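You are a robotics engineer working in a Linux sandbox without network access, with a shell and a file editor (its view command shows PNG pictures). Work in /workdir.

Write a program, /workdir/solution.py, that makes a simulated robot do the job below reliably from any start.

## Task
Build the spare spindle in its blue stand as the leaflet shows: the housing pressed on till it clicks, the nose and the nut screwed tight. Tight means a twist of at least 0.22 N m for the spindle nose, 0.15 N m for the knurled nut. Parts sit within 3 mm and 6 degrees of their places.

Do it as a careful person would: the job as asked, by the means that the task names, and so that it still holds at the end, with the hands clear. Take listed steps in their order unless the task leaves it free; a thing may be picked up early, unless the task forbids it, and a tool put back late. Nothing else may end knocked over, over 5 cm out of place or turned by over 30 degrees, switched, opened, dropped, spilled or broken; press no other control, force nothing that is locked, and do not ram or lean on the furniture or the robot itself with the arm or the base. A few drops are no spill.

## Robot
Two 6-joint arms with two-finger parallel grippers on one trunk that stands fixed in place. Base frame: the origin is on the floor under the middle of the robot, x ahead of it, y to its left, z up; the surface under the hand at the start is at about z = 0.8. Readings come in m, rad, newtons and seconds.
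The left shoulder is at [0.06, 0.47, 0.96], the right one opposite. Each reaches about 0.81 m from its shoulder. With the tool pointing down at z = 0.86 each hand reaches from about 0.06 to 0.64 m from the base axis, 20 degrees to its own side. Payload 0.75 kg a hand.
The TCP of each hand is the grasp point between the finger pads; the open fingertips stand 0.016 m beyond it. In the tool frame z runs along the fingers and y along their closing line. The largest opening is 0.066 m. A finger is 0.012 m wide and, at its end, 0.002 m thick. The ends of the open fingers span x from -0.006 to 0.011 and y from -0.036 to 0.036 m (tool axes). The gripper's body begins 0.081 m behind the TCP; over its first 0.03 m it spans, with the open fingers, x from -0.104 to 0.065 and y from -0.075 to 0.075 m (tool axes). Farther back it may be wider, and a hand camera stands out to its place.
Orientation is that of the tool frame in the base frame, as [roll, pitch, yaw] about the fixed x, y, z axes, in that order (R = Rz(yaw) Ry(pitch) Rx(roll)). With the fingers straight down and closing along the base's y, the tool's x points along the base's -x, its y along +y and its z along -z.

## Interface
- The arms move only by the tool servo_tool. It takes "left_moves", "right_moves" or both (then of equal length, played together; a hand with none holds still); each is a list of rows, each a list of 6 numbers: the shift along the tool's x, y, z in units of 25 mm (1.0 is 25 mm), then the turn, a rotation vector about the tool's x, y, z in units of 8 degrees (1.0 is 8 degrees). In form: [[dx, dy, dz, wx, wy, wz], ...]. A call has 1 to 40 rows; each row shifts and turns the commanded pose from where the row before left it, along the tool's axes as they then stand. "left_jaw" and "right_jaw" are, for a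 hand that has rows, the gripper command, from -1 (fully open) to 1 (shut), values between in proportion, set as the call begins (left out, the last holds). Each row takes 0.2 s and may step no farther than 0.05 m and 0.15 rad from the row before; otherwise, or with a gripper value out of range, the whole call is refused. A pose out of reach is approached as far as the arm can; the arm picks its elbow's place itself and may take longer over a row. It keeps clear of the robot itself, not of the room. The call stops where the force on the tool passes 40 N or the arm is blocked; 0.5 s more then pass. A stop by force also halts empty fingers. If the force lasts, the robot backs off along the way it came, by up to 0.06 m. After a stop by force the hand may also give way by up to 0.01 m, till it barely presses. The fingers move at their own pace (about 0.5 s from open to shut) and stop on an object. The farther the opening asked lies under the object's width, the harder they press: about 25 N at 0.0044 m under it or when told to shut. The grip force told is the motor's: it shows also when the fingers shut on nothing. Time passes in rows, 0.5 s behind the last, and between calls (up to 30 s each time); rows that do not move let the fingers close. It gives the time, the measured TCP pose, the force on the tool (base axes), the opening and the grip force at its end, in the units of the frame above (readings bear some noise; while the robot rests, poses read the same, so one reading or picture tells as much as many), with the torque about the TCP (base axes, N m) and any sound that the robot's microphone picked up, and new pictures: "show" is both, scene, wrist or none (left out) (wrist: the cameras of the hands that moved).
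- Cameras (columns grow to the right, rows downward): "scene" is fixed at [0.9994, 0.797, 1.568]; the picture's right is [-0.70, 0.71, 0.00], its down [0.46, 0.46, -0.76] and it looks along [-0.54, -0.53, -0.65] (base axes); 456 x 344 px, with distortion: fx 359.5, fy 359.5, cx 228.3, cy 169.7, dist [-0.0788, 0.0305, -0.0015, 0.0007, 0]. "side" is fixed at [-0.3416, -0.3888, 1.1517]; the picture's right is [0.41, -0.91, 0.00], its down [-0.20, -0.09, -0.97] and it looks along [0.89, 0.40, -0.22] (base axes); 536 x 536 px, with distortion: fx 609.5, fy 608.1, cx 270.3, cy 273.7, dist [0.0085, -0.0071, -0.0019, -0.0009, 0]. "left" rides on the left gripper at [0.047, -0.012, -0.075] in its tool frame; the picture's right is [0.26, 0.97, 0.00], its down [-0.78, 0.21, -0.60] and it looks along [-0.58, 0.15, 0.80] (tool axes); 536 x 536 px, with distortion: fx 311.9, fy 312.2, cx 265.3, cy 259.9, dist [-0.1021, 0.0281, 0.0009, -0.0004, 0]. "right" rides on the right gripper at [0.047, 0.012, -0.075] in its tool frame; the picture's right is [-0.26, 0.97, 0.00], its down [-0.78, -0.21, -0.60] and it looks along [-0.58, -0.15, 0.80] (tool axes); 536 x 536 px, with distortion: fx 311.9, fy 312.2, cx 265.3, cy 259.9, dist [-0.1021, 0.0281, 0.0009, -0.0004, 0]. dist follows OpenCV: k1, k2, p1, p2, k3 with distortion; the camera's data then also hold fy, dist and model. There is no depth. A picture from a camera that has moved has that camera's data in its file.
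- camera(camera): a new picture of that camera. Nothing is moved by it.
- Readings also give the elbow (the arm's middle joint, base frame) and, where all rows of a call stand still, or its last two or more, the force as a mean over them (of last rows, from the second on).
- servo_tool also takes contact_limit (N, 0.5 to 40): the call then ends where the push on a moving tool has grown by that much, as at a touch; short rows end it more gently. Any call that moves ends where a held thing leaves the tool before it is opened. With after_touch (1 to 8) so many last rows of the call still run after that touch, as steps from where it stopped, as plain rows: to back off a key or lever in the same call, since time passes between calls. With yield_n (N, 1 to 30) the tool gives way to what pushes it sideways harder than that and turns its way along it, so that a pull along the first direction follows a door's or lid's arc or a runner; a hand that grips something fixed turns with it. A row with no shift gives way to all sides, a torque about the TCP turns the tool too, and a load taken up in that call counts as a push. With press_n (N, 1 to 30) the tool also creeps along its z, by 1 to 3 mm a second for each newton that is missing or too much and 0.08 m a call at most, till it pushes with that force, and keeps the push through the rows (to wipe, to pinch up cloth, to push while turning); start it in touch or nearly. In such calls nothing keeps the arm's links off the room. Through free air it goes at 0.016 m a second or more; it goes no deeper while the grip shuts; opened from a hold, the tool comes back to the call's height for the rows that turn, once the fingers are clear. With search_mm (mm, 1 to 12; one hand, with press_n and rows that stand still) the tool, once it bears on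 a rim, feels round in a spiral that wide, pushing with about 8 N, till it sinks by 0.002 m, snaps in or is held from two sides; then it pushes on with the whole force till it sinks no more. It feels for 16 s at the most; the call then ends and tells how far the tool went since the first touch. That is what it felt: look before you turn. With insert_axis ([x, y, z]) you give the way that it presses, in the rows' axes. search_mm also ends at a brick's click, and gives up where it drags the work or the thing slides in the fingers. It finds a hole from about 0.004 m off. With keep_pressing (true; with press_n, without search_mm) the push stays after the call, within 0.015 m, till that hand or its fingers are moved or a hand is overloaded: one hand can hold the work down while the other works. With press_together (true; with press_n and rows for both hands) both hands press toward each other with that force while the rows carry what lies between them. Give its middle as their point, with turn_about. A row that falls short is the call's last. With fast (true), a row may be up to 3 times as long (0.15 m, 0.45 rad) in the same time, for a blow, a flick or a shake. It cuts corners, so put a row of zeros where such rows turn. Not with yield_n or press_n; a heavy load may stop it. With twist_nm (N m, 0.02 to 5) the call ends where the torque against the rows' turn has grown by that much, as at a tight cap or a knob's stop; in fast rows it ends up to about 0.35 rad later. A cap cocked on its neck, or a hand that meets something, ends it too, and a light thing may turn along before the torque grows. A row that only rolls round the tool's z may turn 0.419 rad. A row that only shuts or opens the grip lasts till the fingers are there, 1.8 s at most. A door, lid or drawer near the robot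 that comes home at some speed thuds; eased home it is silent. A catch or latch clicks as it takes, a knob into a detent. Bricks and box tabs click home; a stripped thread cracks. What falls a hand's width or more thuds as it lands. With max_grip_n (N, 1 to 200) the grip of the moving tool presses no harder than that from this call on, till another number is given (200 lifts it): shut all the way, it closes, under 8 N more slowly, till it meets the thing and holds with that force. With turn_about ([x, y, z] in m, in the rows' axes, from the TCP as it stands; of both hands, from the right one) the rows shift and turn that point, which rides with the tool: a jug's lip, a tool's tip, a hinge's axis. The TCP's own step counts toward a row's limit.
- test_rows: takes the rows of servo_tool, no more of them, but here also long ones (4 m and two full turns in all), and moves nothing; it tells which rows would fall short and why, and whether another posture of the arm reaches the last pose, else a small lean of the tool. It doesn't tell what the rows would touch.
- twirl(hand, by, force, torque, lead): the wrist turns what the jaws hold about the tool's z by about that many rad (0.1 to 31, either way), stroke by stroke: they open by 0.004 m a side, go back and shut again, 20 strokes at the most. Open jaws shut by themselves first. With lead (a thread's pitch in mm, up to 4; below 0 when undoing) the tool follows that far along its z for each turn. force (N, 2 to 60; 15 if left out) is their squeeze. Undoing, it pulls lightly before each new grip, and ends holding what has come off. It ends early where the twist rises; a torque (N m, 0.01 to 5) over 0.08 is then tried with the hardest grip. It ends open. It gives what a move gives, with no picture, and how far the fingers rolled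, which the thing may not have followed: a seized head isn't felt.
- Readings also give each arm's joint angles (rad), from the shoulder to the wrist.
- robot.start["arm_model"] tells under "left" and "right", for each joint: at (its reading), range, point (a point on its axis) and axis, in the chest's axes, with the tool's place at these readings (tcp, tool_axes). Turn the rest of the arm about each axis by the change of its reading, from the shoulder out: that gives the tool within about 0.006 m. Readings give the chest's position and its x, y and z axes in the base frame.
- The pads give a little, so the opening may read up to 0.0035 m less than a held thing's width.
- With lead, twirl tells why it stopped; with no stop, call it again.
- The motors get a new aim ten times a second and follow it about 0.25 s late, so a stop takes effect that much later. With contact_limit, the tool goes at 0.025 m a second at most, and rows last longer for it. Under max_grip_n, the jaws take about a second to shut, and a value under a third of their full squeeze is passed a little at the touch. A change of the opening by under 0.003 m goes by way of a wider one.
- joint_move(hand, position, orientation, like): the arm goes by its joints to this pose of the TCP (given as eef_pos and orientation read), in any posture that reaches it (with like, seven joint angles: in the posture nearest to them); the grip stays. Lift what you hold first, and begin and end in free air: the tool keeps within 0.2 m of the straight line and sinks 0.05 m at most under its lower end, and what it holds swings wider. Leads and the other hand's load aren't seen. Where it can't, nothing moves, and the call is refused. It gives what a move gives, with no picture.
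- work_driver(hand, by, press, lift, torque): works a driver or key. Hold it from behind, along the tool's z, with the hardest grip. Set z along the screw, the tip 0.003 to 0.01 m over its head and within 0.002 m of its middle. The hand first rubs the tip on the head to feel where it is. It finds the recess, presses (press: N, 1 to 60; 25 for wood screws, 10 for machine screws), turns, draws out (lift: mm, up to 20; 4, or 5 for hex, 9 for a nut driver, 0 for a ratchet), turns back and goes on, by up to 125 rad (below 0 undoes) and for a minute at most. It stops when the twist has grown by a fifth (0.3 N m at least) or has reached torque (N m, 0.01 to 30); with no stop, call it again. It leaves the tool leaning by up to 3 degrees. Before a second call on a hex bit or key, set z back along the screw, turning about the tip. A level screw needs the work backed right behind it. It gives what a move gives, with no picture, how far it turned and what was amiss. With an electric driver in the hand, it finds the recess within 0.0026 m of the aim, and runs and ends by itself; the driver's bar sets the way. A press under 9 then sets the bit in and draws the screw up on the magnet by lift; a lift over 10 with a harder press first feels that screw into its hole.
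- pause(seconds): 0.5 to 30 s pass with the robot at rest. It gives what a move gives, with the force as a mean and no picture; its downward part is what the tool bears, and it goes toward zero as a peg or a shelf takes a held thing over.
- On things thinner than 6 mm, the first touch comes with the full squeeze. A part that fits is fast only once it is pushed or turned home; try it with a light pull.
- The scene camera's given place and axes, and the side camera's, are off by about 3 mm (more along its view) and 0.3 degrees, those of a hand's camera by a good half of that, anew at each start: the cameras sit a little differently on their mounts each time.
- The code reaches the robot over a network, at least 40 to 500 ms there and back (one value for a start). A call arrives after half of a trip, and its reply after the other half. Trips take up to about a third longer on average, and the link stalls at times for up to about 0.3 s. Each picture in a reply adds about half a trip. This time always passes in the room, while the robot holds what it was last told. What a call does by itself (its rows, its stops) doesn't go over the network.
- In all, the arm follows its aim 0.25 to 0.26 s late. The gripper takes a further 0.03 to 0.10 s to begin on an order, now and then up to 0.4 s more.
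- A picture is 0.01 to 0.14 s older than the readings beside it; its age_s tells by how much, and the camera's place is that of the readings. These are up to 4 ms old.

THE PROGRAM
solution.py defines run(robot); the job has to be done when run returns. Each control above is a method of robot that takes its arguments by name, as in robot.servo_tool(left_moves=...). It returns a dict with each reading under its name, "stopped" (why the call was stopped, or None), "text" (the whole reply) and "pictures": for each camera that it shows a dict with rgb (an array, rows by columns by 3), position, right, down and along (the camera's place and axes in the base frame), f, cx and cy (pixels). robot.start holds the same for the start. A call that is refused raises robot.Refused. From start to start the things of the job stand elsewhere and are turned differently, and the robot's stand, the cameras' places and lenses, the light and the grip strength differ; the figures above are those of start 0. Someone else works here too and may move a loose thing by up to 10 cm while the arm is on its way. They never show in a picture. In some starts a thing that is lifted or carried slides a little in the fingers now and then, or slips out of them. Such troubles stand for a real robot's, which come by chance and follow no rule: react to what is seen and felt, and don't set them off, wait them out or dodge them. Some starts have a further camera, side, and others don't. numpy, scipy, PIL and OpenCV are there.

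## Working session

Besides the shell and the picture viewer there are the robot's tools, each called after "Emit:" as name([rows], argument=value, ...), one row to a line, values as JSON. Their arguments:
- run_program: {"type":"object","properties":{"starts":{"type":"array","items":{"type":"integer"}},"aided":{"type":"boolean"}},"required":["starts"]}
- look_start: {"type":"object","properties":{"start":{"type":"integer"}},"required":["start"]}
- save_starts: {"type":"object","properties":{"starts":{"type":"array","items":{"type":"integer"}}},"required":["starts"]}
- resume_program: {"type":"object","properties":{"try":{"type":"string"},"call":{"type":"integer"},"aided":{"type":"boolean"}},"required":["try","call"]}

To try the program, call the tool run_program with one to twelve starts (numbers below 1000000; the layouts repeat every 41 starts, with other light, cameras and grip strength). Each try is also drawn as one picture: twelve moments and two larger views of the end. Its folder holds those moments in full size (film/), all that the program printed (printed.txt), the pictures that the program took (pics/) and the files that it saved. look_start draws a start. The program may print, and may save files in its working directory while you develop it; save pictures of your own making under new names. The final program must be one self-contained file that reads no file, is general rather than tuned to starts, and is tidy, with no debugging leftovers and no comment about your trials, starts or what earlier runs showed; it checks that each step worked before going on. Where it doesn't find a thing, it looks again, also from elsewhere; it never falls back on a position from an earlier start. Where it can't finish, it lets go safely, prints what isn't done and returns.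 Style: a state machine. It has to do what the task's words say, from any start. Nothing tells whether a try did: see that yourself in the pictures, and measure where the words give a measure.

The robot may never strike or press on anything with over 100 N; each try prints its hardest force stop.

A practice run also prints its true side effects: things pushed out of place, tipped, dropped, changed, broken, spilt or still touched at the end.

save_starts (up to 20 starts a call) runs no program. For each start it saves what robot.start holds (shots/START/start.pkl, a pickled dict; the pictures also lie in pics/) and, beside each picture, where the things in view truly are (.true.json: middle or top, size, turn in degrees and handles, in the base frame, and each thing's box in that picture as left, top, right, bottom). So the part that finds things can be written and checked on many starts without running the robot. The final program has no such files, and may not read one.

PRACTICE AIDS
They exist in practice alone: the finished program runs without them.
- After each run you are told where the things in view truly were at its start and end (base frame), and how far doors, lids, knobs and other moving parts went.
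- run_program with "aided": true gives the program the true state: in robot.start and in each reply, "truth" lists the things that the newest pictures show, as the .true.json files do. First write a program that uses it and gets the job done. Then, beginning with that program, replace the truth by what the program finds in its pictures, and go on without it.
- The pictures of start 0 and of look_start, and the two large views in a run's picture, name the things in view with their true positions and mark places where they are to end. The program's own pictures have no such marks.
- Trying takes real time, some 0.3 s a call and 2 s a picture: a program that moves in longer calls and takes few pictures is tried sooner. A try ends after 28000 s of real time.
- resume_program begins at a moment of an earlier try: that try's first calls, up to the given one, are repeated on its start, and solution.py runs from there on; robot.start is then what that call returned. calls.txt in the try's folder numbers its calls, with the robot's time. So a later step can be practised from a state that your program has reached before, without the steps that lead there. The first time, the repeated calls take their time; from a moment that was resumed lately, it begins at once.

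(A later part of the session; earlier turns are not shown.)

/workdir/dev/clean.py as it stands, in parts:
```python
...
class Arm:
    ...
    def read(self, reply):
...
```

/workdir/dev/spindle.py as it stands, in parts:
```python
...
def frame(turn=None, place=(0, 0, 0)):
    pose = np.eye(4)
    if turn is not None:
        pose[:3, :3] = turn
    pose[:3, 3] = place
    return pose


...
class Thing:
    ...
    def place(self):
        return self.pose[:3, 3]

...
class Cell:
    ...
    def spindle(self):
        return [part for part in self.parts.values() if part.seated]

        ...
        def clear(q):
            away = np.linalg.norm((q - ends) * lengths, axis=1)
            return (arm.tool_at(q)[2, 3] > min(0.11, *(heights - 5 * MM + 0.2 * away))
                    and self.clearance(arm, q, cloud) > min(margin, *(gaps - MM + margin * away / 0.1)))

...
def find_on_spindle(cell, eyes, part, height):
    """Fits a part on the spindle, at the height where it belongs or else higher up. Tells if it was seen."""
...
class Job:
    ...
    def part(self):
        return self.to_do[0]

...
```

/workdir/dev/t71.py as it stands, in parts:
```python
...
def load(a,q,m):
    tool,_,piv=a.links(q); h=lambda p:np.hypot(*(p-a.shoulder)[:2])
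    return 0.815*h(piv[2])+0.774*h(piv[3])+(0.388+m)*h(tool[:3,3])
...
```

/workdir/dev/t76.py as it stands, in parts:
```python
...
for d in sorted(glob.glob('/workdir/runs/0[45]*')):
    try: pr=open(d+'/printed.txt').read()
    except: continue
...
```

```bash
cd /workdir; for r in 044_start85 045_start85 046_start85; do echo "--- $r"; cat runs/$r/notes.txt | tr -s ' ' | grep -v "^\S* #" | grep -v regrip | sed 's/pinch \[[^]]*\]//; s/left open//' | cut -c1-150 | tail -45; done
```

```text
--- 044_start85
[753] turn  23.0  F [ 3.3 -5.3 2.3] -20 0.132 0.101 0.0142 [ 2.1 1.3 165.1] True rotor y4 z29 ring y51 z145 d nut y-56 z174
[754] turn  22.9  F [ 4.4 -4.4 2.9] -35 0.197 0.103 0.0143 [ 2. 1.3 165.1] True rotor y-11 z29 ring y51 z145 d nut y-70 z174
[755] turn  22.9  F [-7.4 5.2 1.8] -50 0.077 0.06 0.0143 [ 2.2 1.2 165. ] True rotor y-26 z29 ring y51 z145 d nut y-86 z174
[756] turn  22.9  F [-7.2 3.3 2. ] -65 0.2 0.085 0.0143 [ 2. 1.4 165.1] True rotor y-41 z29 ring y51 z145 d nut y-101 z174
[757] turn  22.9  F [-7.1 1.3 2. ] -80 0.186 0.118 0.0142 [ 2. 1.5 165.1] True rotor y-56 z29 ring y51 z145 d nut y-116 z174
[758] turn  22.9  F [-6.9 1.8 2.5] -87 0.215 0.172 0.0143 [ 1.8 1.6 165.1] True rotor y-63 z29 ring y51 z145 d nut y-123 z174
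[762] turn  23.7  F [ 5.9 -7.1 3.4] -5 0.045 0.167 0.0143 [ 1.7 1.9 165.4] True rotor y-77 z29 ring y51 z145 d nut y-138 z174
[763] turn  23.7  F [ 4.6 -6.6 2.4] -20 0.087 0.116 0.0142 [ 1.4 2.1 165.4] True rotor y-92 z29 ring y51 z145 d nut y-152 z174
[764] turn  23.8  F [ 3.7 -6. 3.2] -35 0.195 0.065 0.0142 [ 1.6 1.9 165.4] True rotor y-107 z29 ring y51 z145 d nut y-168 z174
[765] turn  23.8  F [-6.3 2.6 2.5] -50 0.162 0.095 0.0143 [ 1.8 1.8 165.4] True rotor y-122 z29 ring y50 z145 d nut y177 z174
[766] turn  23.8  F [-6.2 0.8 1.7] -65 0.3 0.12 0.0144 [ 2.2 1.5 165.2] True rotor y-136 z29 ring y50 z145 d nut y162 z174
[767] turn  23.8  F [-5.9 0.9 2.4] -80 0.269 0.141 0.0146 [ 1.9 1.7 165.2] True rotor y-151 z29 ring y50 z145 d nut y147 z174
[768] turn  23.8  F [-7.1 2.4 4.3] -87 0.176 0.154 0.0145 [ 2. 1.7 165.2] True rotor y-158 z29 ring y50 z145 d nut y140 z174
[772] turn  23.2  F [ 5.1 -6.6 2.2] -5 0.067 0.148 0.0139 [ 2.1 1.4 165.3] True rotor y-159 z29 ring y50 z145 d nut y138 z174
[773] turn  23.1  F [ 3.7 -6.1 2. ] -20 0.032 0.11 0.014 [ 2.5 1.1 165.3] True rotor y-174 z29 ring y50 z145 d nut y124 z174
[774] turn  23.1  F [ 3.7 -5.7 2.9] -35 0.075 0.058 0.0141 [ 2.3 1.3 165.3] True rotor y171 z29 ring y50 z145 d nut y109 z174
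[775] turn  23.1  F [-7.9 5. 0.8] -50 0.078 0.063 0.0141 [ 2.2 1.4 165.3] True rotor y157 z29 ring y49 z145 d nut y94 z174
[776] turn  23.1  F [-7.7 3.7 0.9] -65 0.253 0.086 0.014 [ 2.6 1.2 165.3] True rotor y142 z29 ring y49 z145 d nut y79 z174
[777] turn  23.1  F [-6.9 2.1 1.7] -80 0.245 0.113 0.0141 [ 2.2 1.5 165.3] True rotor y127 z29 ring y49 z145 d nut y64 z174
[778] turn  23.1  F [-7.2 2. 1.9] -87 0.24 0.146 0.0141 [ 2.2 1.6 165.3] True rotor y120 z29 ring y49 z145 d nut y57 z174
[782] turn  23.7  F [ 4.9 -6.8 3.5] -5 0.129 0.202 0.014 [ 2.6 1. 165.5] True rotor y106 z29 ring y49 z145 d nut y43 z174
[783] turn  23.7  F [ 2.6 -6.2 1.9] -20 0.135 0.157 0.0141 [ 2.7 0.9 165.6] True rotor y91 z29 ring y49 z145 d nut y28 z174
[784] turn  23.7  F [ 3. -4.8 2.2] -35 0.138 0.064 0.014 [ 2.7 0.9 165.6] True rotor y76 z29 ring y49 z145 d nut y12 z174
[785] turn  23.8  F [-7.5 4.7 1.8] -50 0.103 0.123 0.0141 [ 2.7 0.8 165.7] True rotor y61 z29 ring y49 z145 d nut y-3 z174
[786] turn  23.8  F [-8. 4.9 3.5] -65 0.142 0.047 0.0142 [ 2.5 1.2 165.6] True rotor y46 z29 ring y49 z145 d nut y-18 z174
[787] turn  23.8  F [-7.6 2.6 2.4] -80 0.18 0.077 0.0141 [ 2.2 1.4 165.6] True rotor y31 z29 ring y49 z145 d nut y-33 z174
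[788] turn  23.8  F [-8.2 1.7 2.6] -87 0.241 0.165 0.0141 [ 2.3 1.4 165.6] True rotor y24 z29 ring y49 z145 d nut y-40 z174
[792] turn  23.2  F [ 5.3 -7. 2.8] -5 0.151 0.187 0.014 [ 1.7 1.6 165.7] True rotor y24 z29 ring y49 z145 d nut y-41 z174
[793] turn  23.1  F [ 4.1 -6.4 3.3] -20 0.029 0.075 0.0141 [ 1.7 1.6 165.7] True rotor y10 z29 ring y49 z145 d nut y-55 z174
[794] turn  23.1  F [ 4.1 -5.9 2.5] -35 0.141 0.098 0.0141 [ 1.8 1.6 165.7] True rotor y-6 z29 ring y49 z145 d nut y-71 z174
[795] turn  23.1  F [-8.2 4.8 2.6] -50 0.172 0.05 0.014 [ 2.1 1.4 165.7] True rotor y-20 z29 ring y49 z145 d nut y-85 z174
[796] turn  23.1  F [-7.1 3.2 2.3] -65 0.143 0.091 0.0141 [ 2.3 1.2 165.7] True rotor y-36 z29 ring y49 z145 d nut y-101 z174
[797] turn  23.1  F [-6.4 2.2 2.8] -80 0.206 0.168 0.0141 [ 2. 1.5 165.7] True rotor y-50 z29 ring y49 z145 d nut y-116 z174
[798] turn  23.1  F [-6.8 2.6 4. ] -87 0.214 0.113 0.014 [ 1.9 1.5 165.7] True rotor y-57 z29 ring y49 z145 d nut y-123 z174
[802] turn  23.8  F [ 6.2 -7.2 3.3] -5 0.061 0.194 0.014 [ 2. 1.4 165.8] True rotor y-72 z29 ring y49 z145 d nut y-137 z174
[803] turn  23.8  F [ 4. -5.2 2.2] -20 0.119 0.176 0.014 [ 1.9 1.5 165.8] True rotor y-87 z29 ring y49 z145 d nut y-153 z174
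[804] turn  23.8  F [ 3.7 -4.9 3. ] -35 0.169 0.116 0.0143 [ 2. 1.3 165.9] True rotor y-102 z29 ring y49 z145 d nut y-168 z174
[805] turn  23.9  F [-7.3 4.7 1.9] -50 0.194 0.072 0.0143 [ 2.2 1.2 165.9] True rotor y-117 z29 ring y49 z145 d nut y177 z174
[806] turn  23.9  F [-4.8 2.1 2. ] -65 0.122 0.075 0.0143 [ 1.8 1.6 165.9] True rotor y-132 z29 ring y48 z145 d nut y162 z174
[807] turn  23.9  F [-5.8 1.1 3.6] -80 0.254 0.131 0.0142 [ 1.5 1.8 165.9] True rotor y-146 z29 ring y48 z145 d nut y147 z174
[808] turn  23.9  F [-7.7 2.7 2.1] -87 0.115 0.12 0.0143 [ 1.7 1.7 165.9] True rotor y-154 z29 ring y48 z145 d nut y139 z174
[812] turn  23.1  F [ 5.7 -7.6 2.6] -5 0.045 0.139 0.0142 [ 1.7 1.5 165.9] True rotor y-155 z29 ring y48 z145 d nut y138 z174
[813] turn  23.1  F [ 2.9 -5.9 2.4] -20 0.051 0.118 0.0143 [ 2.1 1.2 166. ] True rotor y-169 z29 ring y48 z145 d nut y124 z174
[814] turn  23.1  F [ 4.1 -6.2 2.1] -35 0.072 0.095 0.0143 [ 1.9 1.4 166. ] True rotor y176 z29 ring y47 z145 d nut y109 z174
[815] turn  23.1  F [-7.6 5.4 3.6] -50 0.164 0.085 0.0142 [ 2.2 1.2 166. ] True rotor y161 z29 ring y47 z145 d nut y94 z174
--- 045_start85
[618] turn  24.1  F [-4.9 0.3 2. ] -87 -0.092 -0.066 0.0146 [ 0.2 1.8 165. ] True rotor y-154 z29 ring y48 z145 d nut y-108 z177
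[622] PROBE 0.14 None -87 20.3
[622] turn  23.7  F [-7.1 2.4 2.3] -87 -0.022 -0.029 0.0146 [ 1. 0.6 164.8] True rotor y-154 z29 ring y49 z145 d nut y155 z177
[626] turn  23.2  F [-6.6 2.6 1.9] -87 0.058 -0.034 0.0146 [ 0.4 1. 164.8] True rotor y-154 z29 ring y49 z145 d nut y56 z177
[630] turn  23.6  F [-5. 2.2 2.5] -87 -0.032 0.011 0.0146 [ 0.6 0.8 164.8] True rotor y-154 z29 ring y49 z145 d nut y-43 z177
[634] turn  24.4  F [-6.8 1.8 3. ] -87 0.051 -0.006 0.0146 [ 1. 0.4 164.8] True rotor y-154 z29 ring y49 z145 d nut y-142 z176
[638] turn  23.3  F [-6.1 1.7 2.6] -87 -0.139 -0.031 0.0146 [ 0.9 0.5 164.9] True rotor y-154 z29 ring y49 z145 d nut y124 z176
[642] turn  23.1  F [-5. 0.8 2.9] -87 -0.119 -0.006 0.0146 [ 0.5 0.9 164.9] True rotor y-154 z29 ring y49 z145 d nut y23 z176
[646] turn  23.8  F [-6.9 0.4 2.9] -87 -0.107 -0.027 0.0146 [ 0.4 0.8 164.9] True rotor y-154 z29 ring y49 z145 d nut y-76 z176
[650] turn  24.0  F [-6.4 1.9 2.5] -87 -0.118 -0.019 0.0146 [ 0.7 0.7 164.9] True rotor y-154 z29 ring y49 z145 d nut y-174 z175
[654] turn  23.1  F [-6.1 2.3 1.9] -87 -0.045 0.044 0.0146 [ 0.5 1. 164.7] True rotor y-154 z29 ring y49 z145 d nut y90 z175
[658] turn  23.5  F [-7. 1.9 2.6] -87 -0.038 -0.035 0.0146 [ 1.3 0.5 164.6] True rotor y-154 z29 ring y49 z145 d nut y-13 z175
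[658] == SCREW knurled nut t=1413 real=533 cpu=9
[662] turn  23.8  F [-7.2 1.5 2.5] -87 -0.022 -0.036 0.0146 [ 1.3 0.3 164.7] True rotor y-154 z29 ring y49 z145 d nut y-113 z174
[666] turn  24.0  F [-6.3 2.2 3. ] -87 -0.011 0.084 0.0146 [ 1. 0.7 164.8] True rotor y-167 z29 ring y49 z145 d nut y150 z174
[670] turn  23.0  F [-6.9 2.5 2.4] -87 0.106 0.09 0.0145 [ 1.1 0.7 165.1] True rotor y101 z29 ring y48 z145 d nut y57 z174
[670] == SCREW knurled nut t=1436 real=699 cpu=10
[675] PROBE 0.1 stopped in row 5 (left hand): the torque grew by the amount asked; the commanded pose is now the measured one -13 20.4
[675] turn  23.5  F [-2.9 4.4 -2.8] -13 0.048 -0.026 0.0145 [ -0.5 2.4 165.3] True rotor y75 z29 ring y48 z145 d nut y31 z174
[679] PROBE 0.14 None -88 21.0
[679] turn  23.2  F [-8.2 3. -1.6] -88 0.147 0.093 0.0142 [ 0.8 0.9 165.2] True rotor y-8 z29 ring y48 z145 d nut y-54 z174
[683] PROBE 0.18 None -88 20.2
[683] turn  23.5  F [-9. 4.8 1.7] -88 0.239 0.022 0.0141 [ 0.9 0.8 165.1] True rotor y-107 z29 ring y47 z145 d nut y-154 z174
[687] PROBE 0.22 None -88 21.3
[687] turn  24.1  F [-7.6 2.8 1.1] -88 0.282 0.14 0.0142 [ 1.2 0.7 165. ] True rotor y157 z29 ring y45 z145 d nut y108 z174
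[691] PROBE 0.26 None -87 20.1
[691] turn  23.5  F [-8.1 3.1 1.8] -87 0.275 0.124 0.0142 [ 1.1 0.6 165. ] True rotor y69 z29 ring y45 z145 d nut y20 z174
[695] PROBE 0.3 None -88 21.1
[695] turn  23.5  F [-8.9 4. 1.5] -88 0.23 0.087 0.0142 [ 1.4 -0.1 165. ] True rotor y-30 z29 ring y44 z145 d nut y-80 z174
[699] PROBE 0.36 None -88 20.4
[699] turn  24.3  F [-7.2 4.1 1.9] -88 0.118 0.046 0.0142 [ 1.1 0.7 165. ] True rotor y-126 z29 ring y45 z145 d nut y-177 z174
[704] PROBE 0.1 stopped in row 3 (left hand): the torque grew by the amount asked; the commanded pose is now the measured one -7 33.3
[704] turn  23.1  F [-2.8 4.9 -2.5] -7 0.029 -0.07 0.0142 [ 1.2 0.8 165.1] True rotor y-136 z29 ring y45 z145 d nut y173 z174
[708] PROBE 0.14 stopped in row 4 (left hand): the torque grew by the amount asked; the commanded pose is now the measured one -9 32.8
[708] turn  23.0  F [-2.9 4.9 -3.7] -9 0.056 -0.079 0.0141 [ 0.9 0.9 165.1] True rotor y-138 z29 ring y45 z145 d nut y170 z174
[712] PROBE 0.18 stopped in row 4 (left hand): the torque grew by the amount asked; the commanded pose is now the measured one -10 33.4
[712] turn  23.9  F [-2.2 2.8 -4.7] -10 0.007 -0.032 0.0142 [ 0.9 0.8 165. ] True rotor y-156 z29 ring y45 z145 d nut y152 z174
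[716] PROBE 0.22 None -88 33.3
[716] turn  22.8  F [-5.4 3.4 1.7] -88 0.348 0.161 0.0141 [ 1.7 0.2 165.1] False rotor y111 z29 ring y44 z145 d nut y57 z174
[720] PROBE 0.26 None -88 32.5
[720] turn  23.6  F [-7.2 3.7 2.5] -88 0.193 0.163 0.0141 [ 1.3 0.7 165.4] False rotor y16 z29 ring y42 z145 d nut y-39 z174
[724] PROBE 0.3 None -88 32.8
[724] turn  22.9  F [-4.4 2.5 2.1] -88 0.239 0.234 0.014 [ 1. 0.9 165.5] False rotor y-67 z29 ring y40 z145 d nut y-123 z174
[728] PROBE 0.36 None -88 32.9
[728] turn  23.9  F [-6. 3.2 1.3] -88 0.139 0.185 0.0139 [ 1.3 0.5 165.5] False rotor y-162 z29 ring y40 z145 d nut y141 z174
--- 046_start85
[586] screwing left 46.0 10.090199464086291 -87.4098005359137 [-0.02 0.98 0.17]
[593] hold right open 47.9  F [-7.6 -4.9 0.7]
[594] hold right open 47.9  F [-8.3 -4.9 1.2]
[596] hold right open 19.2  F [2.7 2.1 3.6]
[597] hold right open 19.2  F [-8.4 -5.7 4.4]
[599] hold right open 14.0  F [-3.8 -4.3 -0.7]
[604] there  41.7  F [-4.2 4.1 -1. ]
[608] off  41.7  F [-3.4 5.5 -1.1]
[609] off  41.7  F [-3.6 4.6 -2.6]
[612] turn  23.4  F [-7.4 2.2 -1. ] -87 0.08 False 0.0142 [ 0.6 2.5 164.4] True rotor y-153 z29 ring y51 z145 d nut y90 z178
[614] off  40.8  F [-4.3 6.8 -2. ]
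[615] off  40.8  F [ 3.3 -5.5 0.2]
[618] turn  6.8  F [-4.5 0.7 10.6] -85 0.08 False 0.0142 [ 0.8 2.6 164.1] True rotor y-153 z29 ring y51 z145 d nut y85 z178
[618] Traceback (most recent call last):
 File "/workdir/dev/full.py", line 48, in run
 if 'exp' in cfg: exec(open(cfg['exp']).read(),{**vars(spindle),'job':job,'cell':job.cell,'d':d}); state=State[cfg.get('then','DONE')]
 ~~~~^^^^^^^^^^^^^^^^^^^^^^^^^^^^^^^^^^^^^^^^^^^^^^^^^^^^^^^^^^^^^^^^^^^^^^^^^^^
 File "<string>", line 3, in <module>
 File "/workdir/dev/spindle.py", line 1938, in run_down
 return any(self.stroke(round(span / STROKE_STEP), 0.08) for _ in range(int(1.4 * self.thread.length / span) + 1))
 File "/workdir/dev/spindle.py", line 1938, in <genexpr>
 return any(self.stroke(round(span / STROKE_STEP), 0.08) for _ in range(int(1.4 * self.thread.length / span) + 1))
 ~~~~~~~~~~~^^^^^^^^^^^^^^^^^^^^^^^^^^^^^^^^^
 File "/workdir/dev/spindle.py", line 1932, in stroke
 raise Trouble(f"a hand lost its grip while the {self.part.name} was turned")
spindle.Trouble: a hand lost its grip while the knurled nut was turned
```

```bash
cd /workdir/dev; cat replay.py t65.py; ls ../runs/052_start124/ck | sort -n | tr '\n' ' '; grep -h "find_on_spindle" ../runs/05[12]*/notes.txt | tr -s ' ' | cut -c1-170 | head -24
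```

```text
from devtools import *
import glob
class Replay:
    class Refused(Exception): pass
    def __init__(s,L,n,hook=None): s.L={e['n']:e for e in L}; s.n=n; s.hook=hook; s.last=s.L[n]['r']; s.start=L[0]['r']
    def servo_tool(s,**kw):
        s.n+=1; e=s.L[s.n]
        dev=max([np.abs(np.array(kw[k])-np.array(e['kw'][k])).max() if k in e['kw'] and len(kw[k])==len(e['kw'][k]) else 99 for k in kw if '_moves' in k])
        if s.hook: s.hook(s.n,kw,dev)
        s.last=e['r']; return e['r']
def open_ck(run,n,state,hook=None):
    j,name,n0=pickle.load(open(sorted(glob.glob(f'/workdir/runs/{run}/ck/{n}_*_{state}.pkl'))[0],'rb'))
    j.cell.robot=Replay(load(f'/workdir/runs/{run}/log.pkl'),n,hook)
    return j
from replay import *
run,n0,side,a0,a1=sys.argv[1],int(sys.argv[2]),int(sys.argv[4]),int(sys.argv[5]),int(sys.argv[6])
T=Cell.take; F=Cell.follow
def follow(s,paths,*a,**k):
    if a0<=s.robot.n+1<=a1:
        for arm,p in paths.items(): print('   follow',len(p),'to',p[-1],'band',*(arm.band(arm.q)*1e3).round(), 'via',p[0] if len(p)>1 else '')
    return F(s,paths,*a,**k)
Cell.follow=follow
def take(s,r):
    T(s,r); n=s.robot.n; a=s.arms[side]
    if a0<=n<=a1: print(n,'q',a.q,'lag',(a.lag()*1e3).round(),'band',*(a.band(a.q)*1e3).round(),'pinch',(apply(a.tool,PINCH)*1e3).round(1),'aim-tool',(twist_between(a.forward(a.q),a.aim)*[1e3,1e3,1e3,57,57,57]).round(1),a.force.round(),(r['stopped'] or '')[:50])
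    if n>a1: raise SystemExit
    return r
Cell.take=take
np.set_printoptions(linewidth=250)
j=open_ck(run,n0,sys.argv[3]); st=State[sys.argv[3]]
while True: st=j.step(st)
0_0.0_WAKE.pkl 2_11.3_LOCATE.pkl 2_11.3_SURVEY.pkl 27_79.8_GRIP.pkl 27_79.8_PLAN.pkl 37_133.8_LIFT.pkl 39_138.1_ALIGN.pkl 49_156.1_INSERT.pkl 57_163.2_RELEASE.pkl 60_171.4_CHECK.pkl 61_172.3_GRIP.pkl 61_172.3_PLAN.pkl 71_207.7_LIFT.pkl 73_212.3_ALIGN.pkl 84_239.1_INSERT.pkl 90_244.7_RELEASE.pkl 93_253.2_CHECK.pkl 94_254.1_GRIP.pkl 94_254.1_PLAN.pkl 104_280.5_LIFT.pkl 106_286.4_ALIGN.pkl 116_309.2_INSERT.pkl 125_318.0_RELEASE.pkl 128_326.4_CHECK.pkl 129_327.3_GRIP.pkl 129_327.3_PLAN.pkl 139_350.2_LIFT.pkl 141_355.6_ALIGN.pkl 151_376.6_INSERT.pkl 174_403.1_RELEASE.pkl 177_410.8_CHECK.pkl 178_411.7_GRIP.pkl 178_411.7_PLAN.pkl 188_435.3_LIFT.pkl 190_439.4_ALIGN.pkl 200_461.1_INSERT.pkl 210_472.5_RELEASE.pkl 213_481.1_CHECK.pkl 214_482.0_GRIP.pkl 214_482.0_PLAN.pkl 224_502.4_LIFT.pkl 226_507.1_ALIGN.pkl 236_526.1_INSERT.pkl 246_537.1_RELEASE.pkl 249_545.6_CHECK.pkl 250_546.5_GRIP.pkl 250_546.5_PLAN.pkl 260_567.6_LIFT.pkl 262_572.3_ALIGN.pkl 272_592.8_INSERT.pkl 286_607.4_RELEASE.pkl 289_615.8_CHECK.pkl 290_616.7_SCREW.pkl 350_766.8_CHECK.pkl 351_767.6_GRIP.pkl 351_767.6_PLAN.pkl 363_804.4_LIFT.pkl 365_809.0_ALIGN.pkl 375_830.4_INSERT.pkl 382_837.7_RELEASE.pkl 385_846.0_CHECK.pkl 386_846.9_INSPECT.pkl 386_846.9_PLAN.pkl 391_864.6_GRIP.pkl 391_864.6_PLAN.pkl 400_891.5_LIFT.pkl 402_896.1_ALIGN.pkl 402_896.1_SET_DOWN.pkl 412_913.5_INSPECT.pkl 412_913.5_PLAN.pkl 416_924.6_GRIP.pkl 416_924.6_PLAN.pkl 425_950.3_LIFT.pkl 427_955.0_ALIGN.pkl 437_982.8_INSERT.pkl 443_988.5_RELEASE.pkl 446_993.9_CHECK.pkl 447_994.8_GRIP.pkl 447_994.8_PLAN.pkl 457_1025.3_LIFT.pkl 459_1031.4_ALIGN.pkl 469_1051.0_INSERT.pkl 474_1055.8_RELEASE.pkl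 477_1063.9_CHECK.pkl 478_1064.8_GRIP.pkl 478_1064.8_PLAN.pkl 488_1091.0_LIFT.pkl 490_1093.7_ALIGN.pkl 500_1114.9_INSERT.pkl 513_1127.6_RELEASE.pkl 516_1136.0_CHECK.pkl 517_1136.9_SCREW.pkl 589_1340.3_CHECK.pkl 590_1341.2_FINISH.pkl [62] #19 find_on_spindle<check [-0.1 -0.3 25. ] tilt [-0.2 0.1] stand:375/0.78 cover:410/0.75 stand:316/0.81 cover:320/0.71 l:0.77,0.2mm r:0.76,0.2mm
[81] #23 find_on_spindle<check [-0.2 -0.5 43.7] tilt [-0.7 -0.2] stand:316/0.79 bearing:123/0.37 stand:309/0.81 bearing:123/0.42 l:0.74,0.6mm r:0.74,1.2mm
[82] #24 find_on_spindle<check [-1.6 -0.1 51.5] tilt [-0.4 -0.4] stand:302/0.79 bearing:152/0.30 stand:292/0.81 bearing:139/0.28 l:0.72,0.6mm r:0.71,1.4mm
[206] #51 find_on_spindle<check [ 0.3 -0.2 45. ] tilt [ 0.4 -0.2] stand:334/0.79 bearing:148/0.76 stand:345/0.79 bearing:136/0.67 r:0.77,0.7mm l:0.76,0.5mm
[242] #58 find_on_spindle<check [ 0.7 0.1 29.4] tilt [-0.3 0.2] stand:168/0.69 rotor:441/0.77 stand:282/0.80 rotor:352/0.72 l:0.75,0.5mm r:0.76,0.1mm
[291] #65 find_on_spindle<check [-0.2 0.6 44.2] tilt [-0.2 -0.1] stand:90/0.70 housing:471/0.74 stand:28/0.70 housing:271/0.70 l:0.75,0.6mm r:0.67,0.1mm
[326] #72 find_on_spindle<check [ -0.6 1. 117.1] tilt [ 0. -0.1] stand:85/0.72 fan:190/0.73 stand:14/0.74 fan:130/0.71 l:0.72,0.4mm r:0.71,0.1mm
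[362] #79 find_on_spindle<check [ -0.3 0.6 126.8] tilt [0.6 0.1] stand:54/0.72 bearing:154/0.72 stand:11/0.64 bearing:112/0.68 l:0.70,0.5mm r:0.71,0.1mm
[400] #87 find_on_spindle<check [ 0.2 0.5 113.6] tilt [-0.2 0. ] stand:32/0.76 nose:254/0.74 stand:53/0.71 nose:175/0.74 r:0.70,0.4mm l:0.71,0.1mm
[464] #92 find_on_spindle<check [ 0.4 0.3 108.9] tilt [0.1 0.2] stand:94/0.74 nose:285/0.74 stand:271/0.71 nose:206/0.76 l:0.73,1.6mm r:0.71,0.3mm
[500] #99 find_on_spindle<check [ 0.3 1. 145. ] tilt [-0.1 -0.1] stand:19/0.71 ring:84/0.82 stand:6/0.63 ring:69/0.82 r:0.68,0.5mm l:0.70,0.3mm
[535] #108 find_on_spindle<check [ 0.4 0.8 174.9] tilt [-0.4 -0. ] stand:21/0.64 collet:68/0.76 stand:15/0.64 collet:61/0.75 l:0.68,0.4mm r:0.67,0.2mm
[567] #115 find_on_spindle<check [ 0.5 0.4 174.4] tilt [-0.1 -0.2] burr:75/0.71 stand:10/0.60 burr:68/0.74 r:0.66,0.0mm l:0.68,0.2mm
[633] #129 find_on_spindle<check [ 1.6 0. 177.9] tilt [-1. 0.3] nut:141/0.71 nut:108/0.73 l:0.70,0.3mm r:0.67,0.1mm
[792] #134 find_on_spindle<check [ -0.2 1. 174.2] tilt [-1.4 0. ] stand:30/0.67 nut:154/0.73 nut:131/0.72 l:0.68,0.8mm r:0.67,0.7mm
[812] #137 find_on_spindle<check [ -0.1 0.7 174.2] tilt [-0.9 -0.1] stand:53/0.70 nut:112/0.73 stand:63/0.73 nut:108/0.72 l:0.72,0.4mm r:0.71,0.9mm
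[101] #32 find_on_spindle<check [ 0.4 0.4 25.1] tilt [-0.4 -0.1] stand:362/0.78 cover:424/0.78 stand:278/0.74 cover:301/0.74 r:0.78,0.5mm l:0.77,0.1mm
[135] #39 find_on_spindle<check [ 0.3 -0.3 45.1] tilt [0.1 0.5] stand:343/0.77 bearing:148/0.82 stand:327/0.81 bearing:137/0.66 r:0.77,0.6mm l:0.74,0.2mm
[174] #46 find_on_spindle<check [ 0.9 -0.2 29.3] tilt [-0.2 0.1] stand:69/0.75 rotor:435/0.76 stand:273/0.81 rotor:360/0.77 l:0.74,0.4mm r:0.78,0.2mm
[246] #59 find_on_spindle<check [ 0.4 -0.3 44.2] tilt [-0.2 -0. ] stand:212/0.77 housing:505/0.76 stand:40/0.72 housing:298/0.71 r:0.75,0.4mm l:0.69,0.1mm
[287] #68 find_on_spindle<check [ 0.8 -0.3 116.8] tilt [0.1 0. ] stand:164/0.74 fan:190/0.76 stand:18/0.73 fan:134/0.74 r:0.74,0.5mm l:0.73,0.1mm
[322] #75 find_on_spindle<check [ 0.3 -0.2 127.1] tilt [ 0.8 -0.3] stand:141/0.73 bearing:176/0.74 stand:18/0.76 bearing:128/0.74 r:0.72,0.5mm l:0.73,0.2mm
[393] #88 find_on_spindle<check [ -0. -0.9 113.6] tilt [ 0.2 -0. ] stand:37/0.74 nose:251/0.75 stand:24/0.65 nose:194/0.75 r:0.67,0.4mm l:0.72,0.2mm
[443] #93 find_on_spindle<check [ -0.6 0.2 109.4] tilt [-0.2 0.3] stand:341/0.67 nose:199/0.80 stand:146/0.71 nose:285/0.72 l:0.70,1.2mm r:0.70,1.0mm
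```

```bash
cd /workdir/dev; cat > t77.py <<'E'
"""shares of parts on the spindle: present, and absent (the next part)"""
from replay import *
import collections
pos=collections.defaultdict(list); neg=collections.defaultdict(list)
class Same:
    class Refused(Exception): pass
    def __init__(s,r): s.r=r
    def servo_tool(s,**kw): return s.r
got=[]
def note(what,*a):
    if what=='measure':
        views,things,support=a; c,w=np.array([support[v,things[0]] for v in views.values()]).T
        got.append((c@w/(c.sum()+3),np.mean([v.agreement for v in views.values()]),things[0].place[2],np.hypot(*things[0].place[:2])))
spindle.note=note
for run in sys.argv[1:]:
    L={e['n']:e for e in load(f'/workdir/runs/{run}/log.pkl')}
    for f in sorted(glob.glob(f'/workdir/runs/{run}/ck/*_CHECK.pkl'),key=lambda f:int(os.path.basename(f).split('_')[0])):
        j,name,n=pickle.load(open(f,'rb')); c=j.cell
        if len(j.eyes)<1 or len(L[n+1]['r'].get('pictures') or {})<len(j.eyes): continue
        c.robot=Same(L[n+1]['r']); part=j.part; got.clear(); part.seated=False
        if not find_on_spindle(c,j.eyes,part,part.level): continue
        pos[part.name].append(got[-1][0]/got[-1][1])
        part.pose,part.seated=frame(None,np.append(part.place[:2],part.level)),True
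        if len(j.to_do)>1:
            nx=j.to_do[1]; got.clear(); r=find_on_spindle(c,j.eyes,nx,nx.level); b=max(got)
            neg[nx.name].append((round(b[0],2),round(b[0]/b[1],2),round(b[2]*1e3-nx.landing*1e3),r))
for n in PROFILES: print(n,'POS',np.sort(pos[n])[:6].round(2),'NEG',[tuple(map(float,x)) for x in sorted(neg[n])[::-1][:4]])
E
timeout 550 python t77.py 051_start126 051_start147 051_start174 051_start144 052_start177 052_start143 052_start124 052_start157
```

```text
rear cover POS [0.94 0.94 0.94 0.95 0.95 0.96] NEG []
small bearing POS [0.93 0.94 0.95 0.97 0.97 0.98] NEG [(0.4, 0.56, -1.0, 0.0), (0.4, 0.54, -1.0, 0.0), (0.39, 0.53, -2.0, 0.0), (0.38, 0.53, -2.0, 0.0)]
rotor POS [0.97 0.98 0.99 1.   1.   1.  ] NEG [(0.3, 0.52, 16.0, 0.0), (0.29, 0.5, 8.0, 0.0), (0.29, 0.49, 29.0, 0.0), (0.27, 0.45, 7.0, 0.0)]
motor housing POS [0.97 0.98 0.99 1.01 1.01 1.01] NEG [(0.32, 0.56, -1.0, 0.0), (0.3, 0.55, 0.0, 0.0), (0.29, 0.58, 76.0, 0.0), (0.29, 0.55, 49.0, 0.0)]
cooling fan POS [1.   1.   1.01 1.02 1.02 1.03] NEG [(0.47, 0.77, 62.0, 1.0), (0.47, 0.76, 48.0, 1.0), (0.46, 0.74, 48.0, 1.0), (0.46, 0.73, 57.0, 1.0)]
large bearing POS [0.99 1.01 1.01 1.01 1.02 1.02] NEG [(0.48, 0.77, 56.0, 1.0), (0.48, 0.75, 49.0, 1.0), (0.45, 0.75, 57.0, 1.0), (0.45, 0.72, 50.0, 1.0)]
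spindle nose POS [0.97 1.   1.03 1.03 1.04 1.04] NEG [(0.41, 0.68, 68.0, 0.0), (0.39, 0.66, 69.0, 0.0), (0.35, 0.65, 48.0, 0.0), (0.35, 0.64, 70.0, 0.0)]
dust ring POS [1.07 1.09 1.09 1.1  1.11 1.13] NEG [(0.48, 0.74, 1.0, 1.0), (0.46, 0.74, 29.0, 1.0), (0.45, 0.69, 42.0, 1.0), (0.43, 0.69, 28.0, 0.0)]
brass collet POS [0.95 0.97 1.   1.01 1.02 1.05] NEG [(0.49, 0.73, 5.0, 1.0), (0.47, 0.68, 1.0, 1.0), (0.45, 0.65, 1.0, 1.0), (0.4, 0.59, -1.0, 0.0)]
long trimming burr POS [0.99 1.01 1.01 1.03 1.05 1.07] NEG [(0.36, 0.6, 1.0, 0.0), (0.34, 0.57, 20.0, 0.0), (0.33, 0.55, 12.0, 0.0), (0.29, 0.51, 20.0, 0.0)]
knurled nut POS [0.97 0.99 1.   1.03 1.03 1.04] NEG [(0.45, 0.78, 22.0, 1.0), (0.44, 0.78, 50.0, 0.0), (0.38, 0.62, 49.0, 0.0), (0.38, 0.61, 48.0, 0.0)]
```

```bash
cd /workdir; grep -H "not where\|slipped\|stopped\|no clear\|no way\|cannot\|did not\|lost" runs/0[345]*/printed.txt | sed 's#runs/##; s#/printed.txt##' | sort | uniq -c | cut -c1-170; python -m pyflakes dev/clean.py 2>&1 | head; awk 'length>120' dev/clean.py | wc -l; awk 'length>130' dev/clean.py | wc -l
```

```text
      1 033_start7:    raise Trouble(f"the {arm.side} arm has no clear way")
      1 033_start7:spindle.Trouble: the left arm has no clear way
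      1 040_start82:SCREW: the left arm was stopped: stopped in row 21 (right hand): the held thing left the tool; the commanded pose is now the measured one
      2 040_start82:SCREW: the left hand lost the spindle nose
      1 040_start82:SCREW: the right hand did not get hold of the motor housing
      4 040_start85:SCREW: the left hand lost the spindle nose
      3 040_start92:SCREW: the left hand did not get hold of the motor housing
      1 040_start92:SCREW: the right arm was stopped: stopped in row 15 (right hand): the held thing left the tool; the commanded pose is now the measured one
      1 042_start85:CHECK: the left arm was stopped: stopped in row 5 (left hand): the arm was blocked; the commanded pose is now the measured one
      3 042_start85:SCREW: a hand lost its grip while the knurled nut was turned
      1 042_start85:SCREW: the left arm was stopped: stopped in row 5 (left hand): the held thing left the tool; the commanded pose is now the measured one
      1 046_start85:    raise Trouble(f"a hand lost its grip while the {self.part.name} was turned")
      1 046_start85:spindle.Trouble: a hand lost its grip while the knurled nut was turned
      2 048_start127:ALIGN: the right arm was stopped: stopped in row 6 (right hand): the arm was blocked; the commanded pose is now the measured one
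      1 048_start127:GRIP: the motor housing is not where it was
      3 048_start127:GRIP: the right arm has no clear way
      4 048_start42:CLICK: the right arm has no clear way
      1 048_start42:GRIP: the right arm has no clear way
      1 048_start42:SCREW: a hand lost its grip while the knurled nut was turned
      1 048_start42:SCREW: the right hand did not get hold of the rotor
      1 048_start63:GRIP: the knurled nut is not where it was
      1 048_start95:SCREW: a hand lost its grip while the knurled nut was turned
      2 048_start95:SCREW: the left hand did not get hold of the rotor
      1 048_start95:SCREW: the right arm was stopped: stopped in row 14 (left hand): the held thing left the tool; the commanded pose is now the measured one
      4 049_start106:GRIP: the large bearing is not where it was
      1 049_start106:GRIP: the right arm was stopped: a pose was out of reach
      1 049_start133:ALIGN: the right arm was stopped: stopped in row 14 (right hand): the arm was blocked; the commanded pose is now the measured one
      1 049_start133:ALIGN: the right arm was stopped: stopped in row 5 (right hand): the arm was blocked; the commanded pose is now the measured one
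      1 049_start133:ALIGN: the right arm was stopped: stopped in row 6 (right hand): the arm was blocked; the commanded pose is now the measured one
      1 049_start133:ALIGN: the right arm was stopped: stopped in row 9 (right hand): the arm was blocked; the commanded pose is now the measured one
      1 049_start133:SET_DOWN: the motor housing slipped out of the right hand
      2 049_start136:ALIGN: the right arm was stopped: stopped in row 6 (right hand): the arm was blocked; the commanded pose is now the measured one
      1 049_start44:LIFT: the small bearing slipped out of the right hand
      1 051_start126:ALIGN: the small bearing slipped out of the right hand
      1 051_start144:GRIP: the rear cover is not where it was
      1 051_start174:CHECK: the right arm was stopped: stopped in row 16 (right hand): the arm was blocked (upper arm on something outside); the commanded pose is now the
      1 051_start174:CHECK: the right arm was stopped: stopped in row 4 (right hand): the arm was blocked (upper arm on something outside); the commanded pose is now the 
      1 051_start174:CHECK: the right arm was stopped: stopped in row 5 (right hand): the arm was blocked (upper arm on something outside); the commanded pose is now the 
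      1 051_start174:GRIP: the small bearing is not where it was
      1 052_start177:GRIP: the rear cover is not where it was
python3.13: No module named pyflakes
40
5
```

```bash
cd /workdir/dev; cat > unused.py <<'E'
import ast,re,collections
src=open('/workdir/dev/clean.py').read(); t=ast.parse(src)
loads=collections.Counter()
for n in ast.walk(t):
    if isinstance(n,ast.Name) and isinstance(n.ctx,ast.Load): loads[n.id]+=1
    if isinstance(n,ast.Attribute) and isinstance(n.ctx,ast.Load): loads[n.attr]+=1
for n in ast.walk(t):
    if isinstance(n,(ast.FunctionDef,ast.ClassDef)) and not loads[n.name] and not n.name.startswith('__') and n.name.upper() not in src: print('def',n.name)
    if isinstance(n,ast.Attribute) and isinstance(n.ctx,ast.Store) and not loads[n.attr]: print('attr',n.attr,n.lineno)
    if isinstance(n,ast.alias) and not loads[n.name]: print('import',n.name)
for n in t.body:
    if isinstance(n,ast.Assign):
        for m in ast.walk(n):
            if isinstance(m,ast.Name) and isinstance(m.ctx,ast.Store) and not loads[m.id]: print('const',m.id)
for f in ast.walk(t):
    if isinstance(f,ast.FunctionDef):
        l={m.id for m in ast.walk(f) if isinstance(m,ast.Name) and isinstance(m.ctx,ast.Load)}
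        for m in ast.walk(f):
            if isinstance(m,ast.Name) and isinstance(m.ctx,ast.Store) and m.id not in l and m.id!='_': print('local',f.name,m.id)
        for a in f.args.args:
            if a.arg not in l and a.arg!='self': print('arg',f.name,a.arg)
nodoc=[f.name for f in ast.walk(t) if isinstance(f,(ast.FunctionDef,ast.ClassDef)) and not ast.get_docstring(f) and f.end_lineno-f.lineno>=5 and f.name!='__init__']
print('no doc:',nodoc)
for i,l in enumerate(src.split('\n'),1):
    if len(l)>120: print(i,l)
E
python unused.py
```

```text
import numpy
attr torque 729
local feel_in reply
arg edges eye
arg edges step
arg hides eye
no doc: ['frame', 'Part', 'go_to_vantage', 'run', 'edges', 'rim', 'edges', 'hides', 'hides', 'pixels', 'read', 'tool_at', 'view', 'rows_to', 'take', 'calibrate', 'beside', 'take', 'reach', 'regrip', 'step', 'wake', 'plan', 'grip', 'lift', 'screw', 'give_up', 'score']
205         points = np.vstack([np.linspace(a, b, int(np.linalg.norm(b - a) / 0.012) + 2) for a, b in self.corners[list(pairs)]])
322     "rear cover": [(5.1, 0), (25, 0), (26, 0.9), (26, 19), (21.8, 19), (21.8, 24.8), (20.6, 26), (14.2, 26), (13.2, 24.9),
326               (12.3, 80), (9.9, 80), (9.9, 88), (7.2, 88), (7.2, 146.3), (7.2, 154.8), (5.3, 156), (5.3, 140), (0, 140)],
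334     "long trimming burr": [(0, 0), (2.3, 0), (2.8, 0.8), (2.8, 28.5), (4, 28.5), (4, 31.4), (3.4, 31.4), (3.4, 50), (0, 50)],
368 GUIDES = {"rear cover": None, "small bearing": "rear cover", "rotor": "small bearing", "long trimming burr": "brass collet"}
845         """Command less reading of each joint while it turns back and forth. The shoulder's band grows with the reach."""
1034         """Travels to a pose by way of a point above it, so that the joints arrive turning as they do on the way down."""
1083         """Points (x, y, z, radius) of all that the arm has to keep clear of, with the other arm as it is or at a posture."""
1130         fresh = [end + by * np.array([0, -1, 0.15, 0, 0.85 * np.cos(end[3]), 0]) for end in ends for by in (0.12, 0.3, 0.6)]
1131         fresh += [np.array([waist, -0.5, 1.6, *end[3:]]) for end in ends if abs(end[3]) > 1 for waist in (end[0], arm.parked[0])]
1153             fresh = [self.dice.choice(shut_in) + self.dice.normal(0, step / lengths) for step in (0.015, 0.03, 0.06) * 7]
1157         return self.route(arm, goal, 18 * MM, 3) or self.route(arm, goal, 11 * MM, 5) or self.route(arm, goal, 5 * MM, 12)
1225     """Draws twists, and narrows the draw round by round to those that score best. Gives its last mean and covariance."""
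1235     """Moves a camera that is much in doubt to where the board's outlines fall best on the steps in blue that it sees."""
1327     peaks = (patch == cv2.dilate(patch, np.ones((int(size) * 2 + 1,) * 2))) & (patch > max(0.012, 0.3 * patch.max() * (part.colour == "dark")))
1350             pose = frame(turn, place * (1, 1, 0) + UP * np.maximum(by_board, by_table)[fits].mean() - turn @ shape.middle)
1379             best = max(best, (rate(palettes, part, trial.pose, np.zeros((1, 3)))[0] - unlikely, trial.pose), key=lambda b: b[0])
1433         return sum(view.edge_score(maps, view.project(points @ turns + thing.middle + twists[:, None, :3]), normals).sum(1)
1452     `aside` is the line of sight's angle from the fingers: up to 24 degrees it passes ahead of them, beyond that between.
1478     """A view of the bench whose camera pose the fixtures bear out, or None. It calibrates the arm, afresh if need be."""
1495     _, view, (arm.errors, arm.doubt, arm.seen_at, arm.calibrated) = max([(0.47, None, before)] + trials, key=lambda t: t[0])
1507             if go_to_vantage(cell, arm, focus, (slope + 10 * steeper) * DEG, distance * MM, 14 * DEG, (turn + 30 * veer) * DEG):
1548         trials.append((counts @ shares / (counts.sum() + 3) - 0.04 * bool(attempt), [(item, dict(vars(item))) for item, _ in kept]))
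1598         if all(arm.strain(q) < np.inf and cell.clearance(arm, q, cloud, part.width + 4 * MM, False) > 0 for q in joints):
1613     cost, turn = best_placing(cell, arm, part, in_hand, [frame(None, UP * z) for z in (part.landing + 2 * MM, part.entry + 0.03)])
1629     spots = spots[np.argsort(4 * far + np.linalg.norm(spots - (-0.05, 0.13 * heir.sign, 0), axis=1) - 10 * np.minimum(room, 0.04))]
1675     poses = {earlier: earlier.pose for earlier in itertools.takewhile(lambda other: other is not part, cell.parts.values())}
1719     paths = [cell.line(arm, shifted(arm.tool, (back * away + up * UP) * MM)) for back, up in ((50, 45), (50, 15), (20, 45), (0, 45))]
1809     reply = cell.servo({arm: [[0.0] * 6] * 3}, press_n=press, search_mm=3, insert_axis=[float(v) for v in -arm.tool[2, :3]])
1843         cell.nudge(arm, arm.in_hand[:3, 3], pose[:3, 3] + UP * height, cross(part.axis, pose[:3, 2]) * (height > MM), height > 0)
1873         holds = [cls(cell, arm, body, away * DEG, lean * DEG) for away in range(-30, 61, 15) for lean in range(70, 101, 10)]
1945             return arm.strain(q) < 3.5 and q[2] > WELL_BENT and self.cell.clearance(arm, q, cloud, self.opening) > 4 * MM
1966         """Swings the hand to a heading, after so many rows of waiting. Tells if it ended early, at the twist that was asked."""
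2018     """The state machine. Each state has a method of its name, which does the step, checks it and names the next state."""
2146         self.eyes = [arm] + [other] * go_to_vantage(cell, other, UP * (part.entry + 5 * MM), 25 * DEG, 0.18, reserved=reserved)
2154         """Lowers the part onto its seat. Once the housing is on this is first tried lightly, as a push may free its catch."""
2159             if part.place[2] < part.landing + 4.5 * MM and (part.name != "motor housing" or press_till_click(cell, arm)):
2175             self.eyes = [arm for arm in cell.arms if go_to_vantage(cell, arm, UP * height + part.shape.middle, 30 * DEG, 0.2)]
2193         """Goes by the height that was seen where it belies the count of the turns. A part that stands high is not tight."""
2217         print(f"The {self.part.name} took a twist of {twist:.2f} N m" + " before the fingers slipped" * bool(twist < screwing.thread.asked))
```

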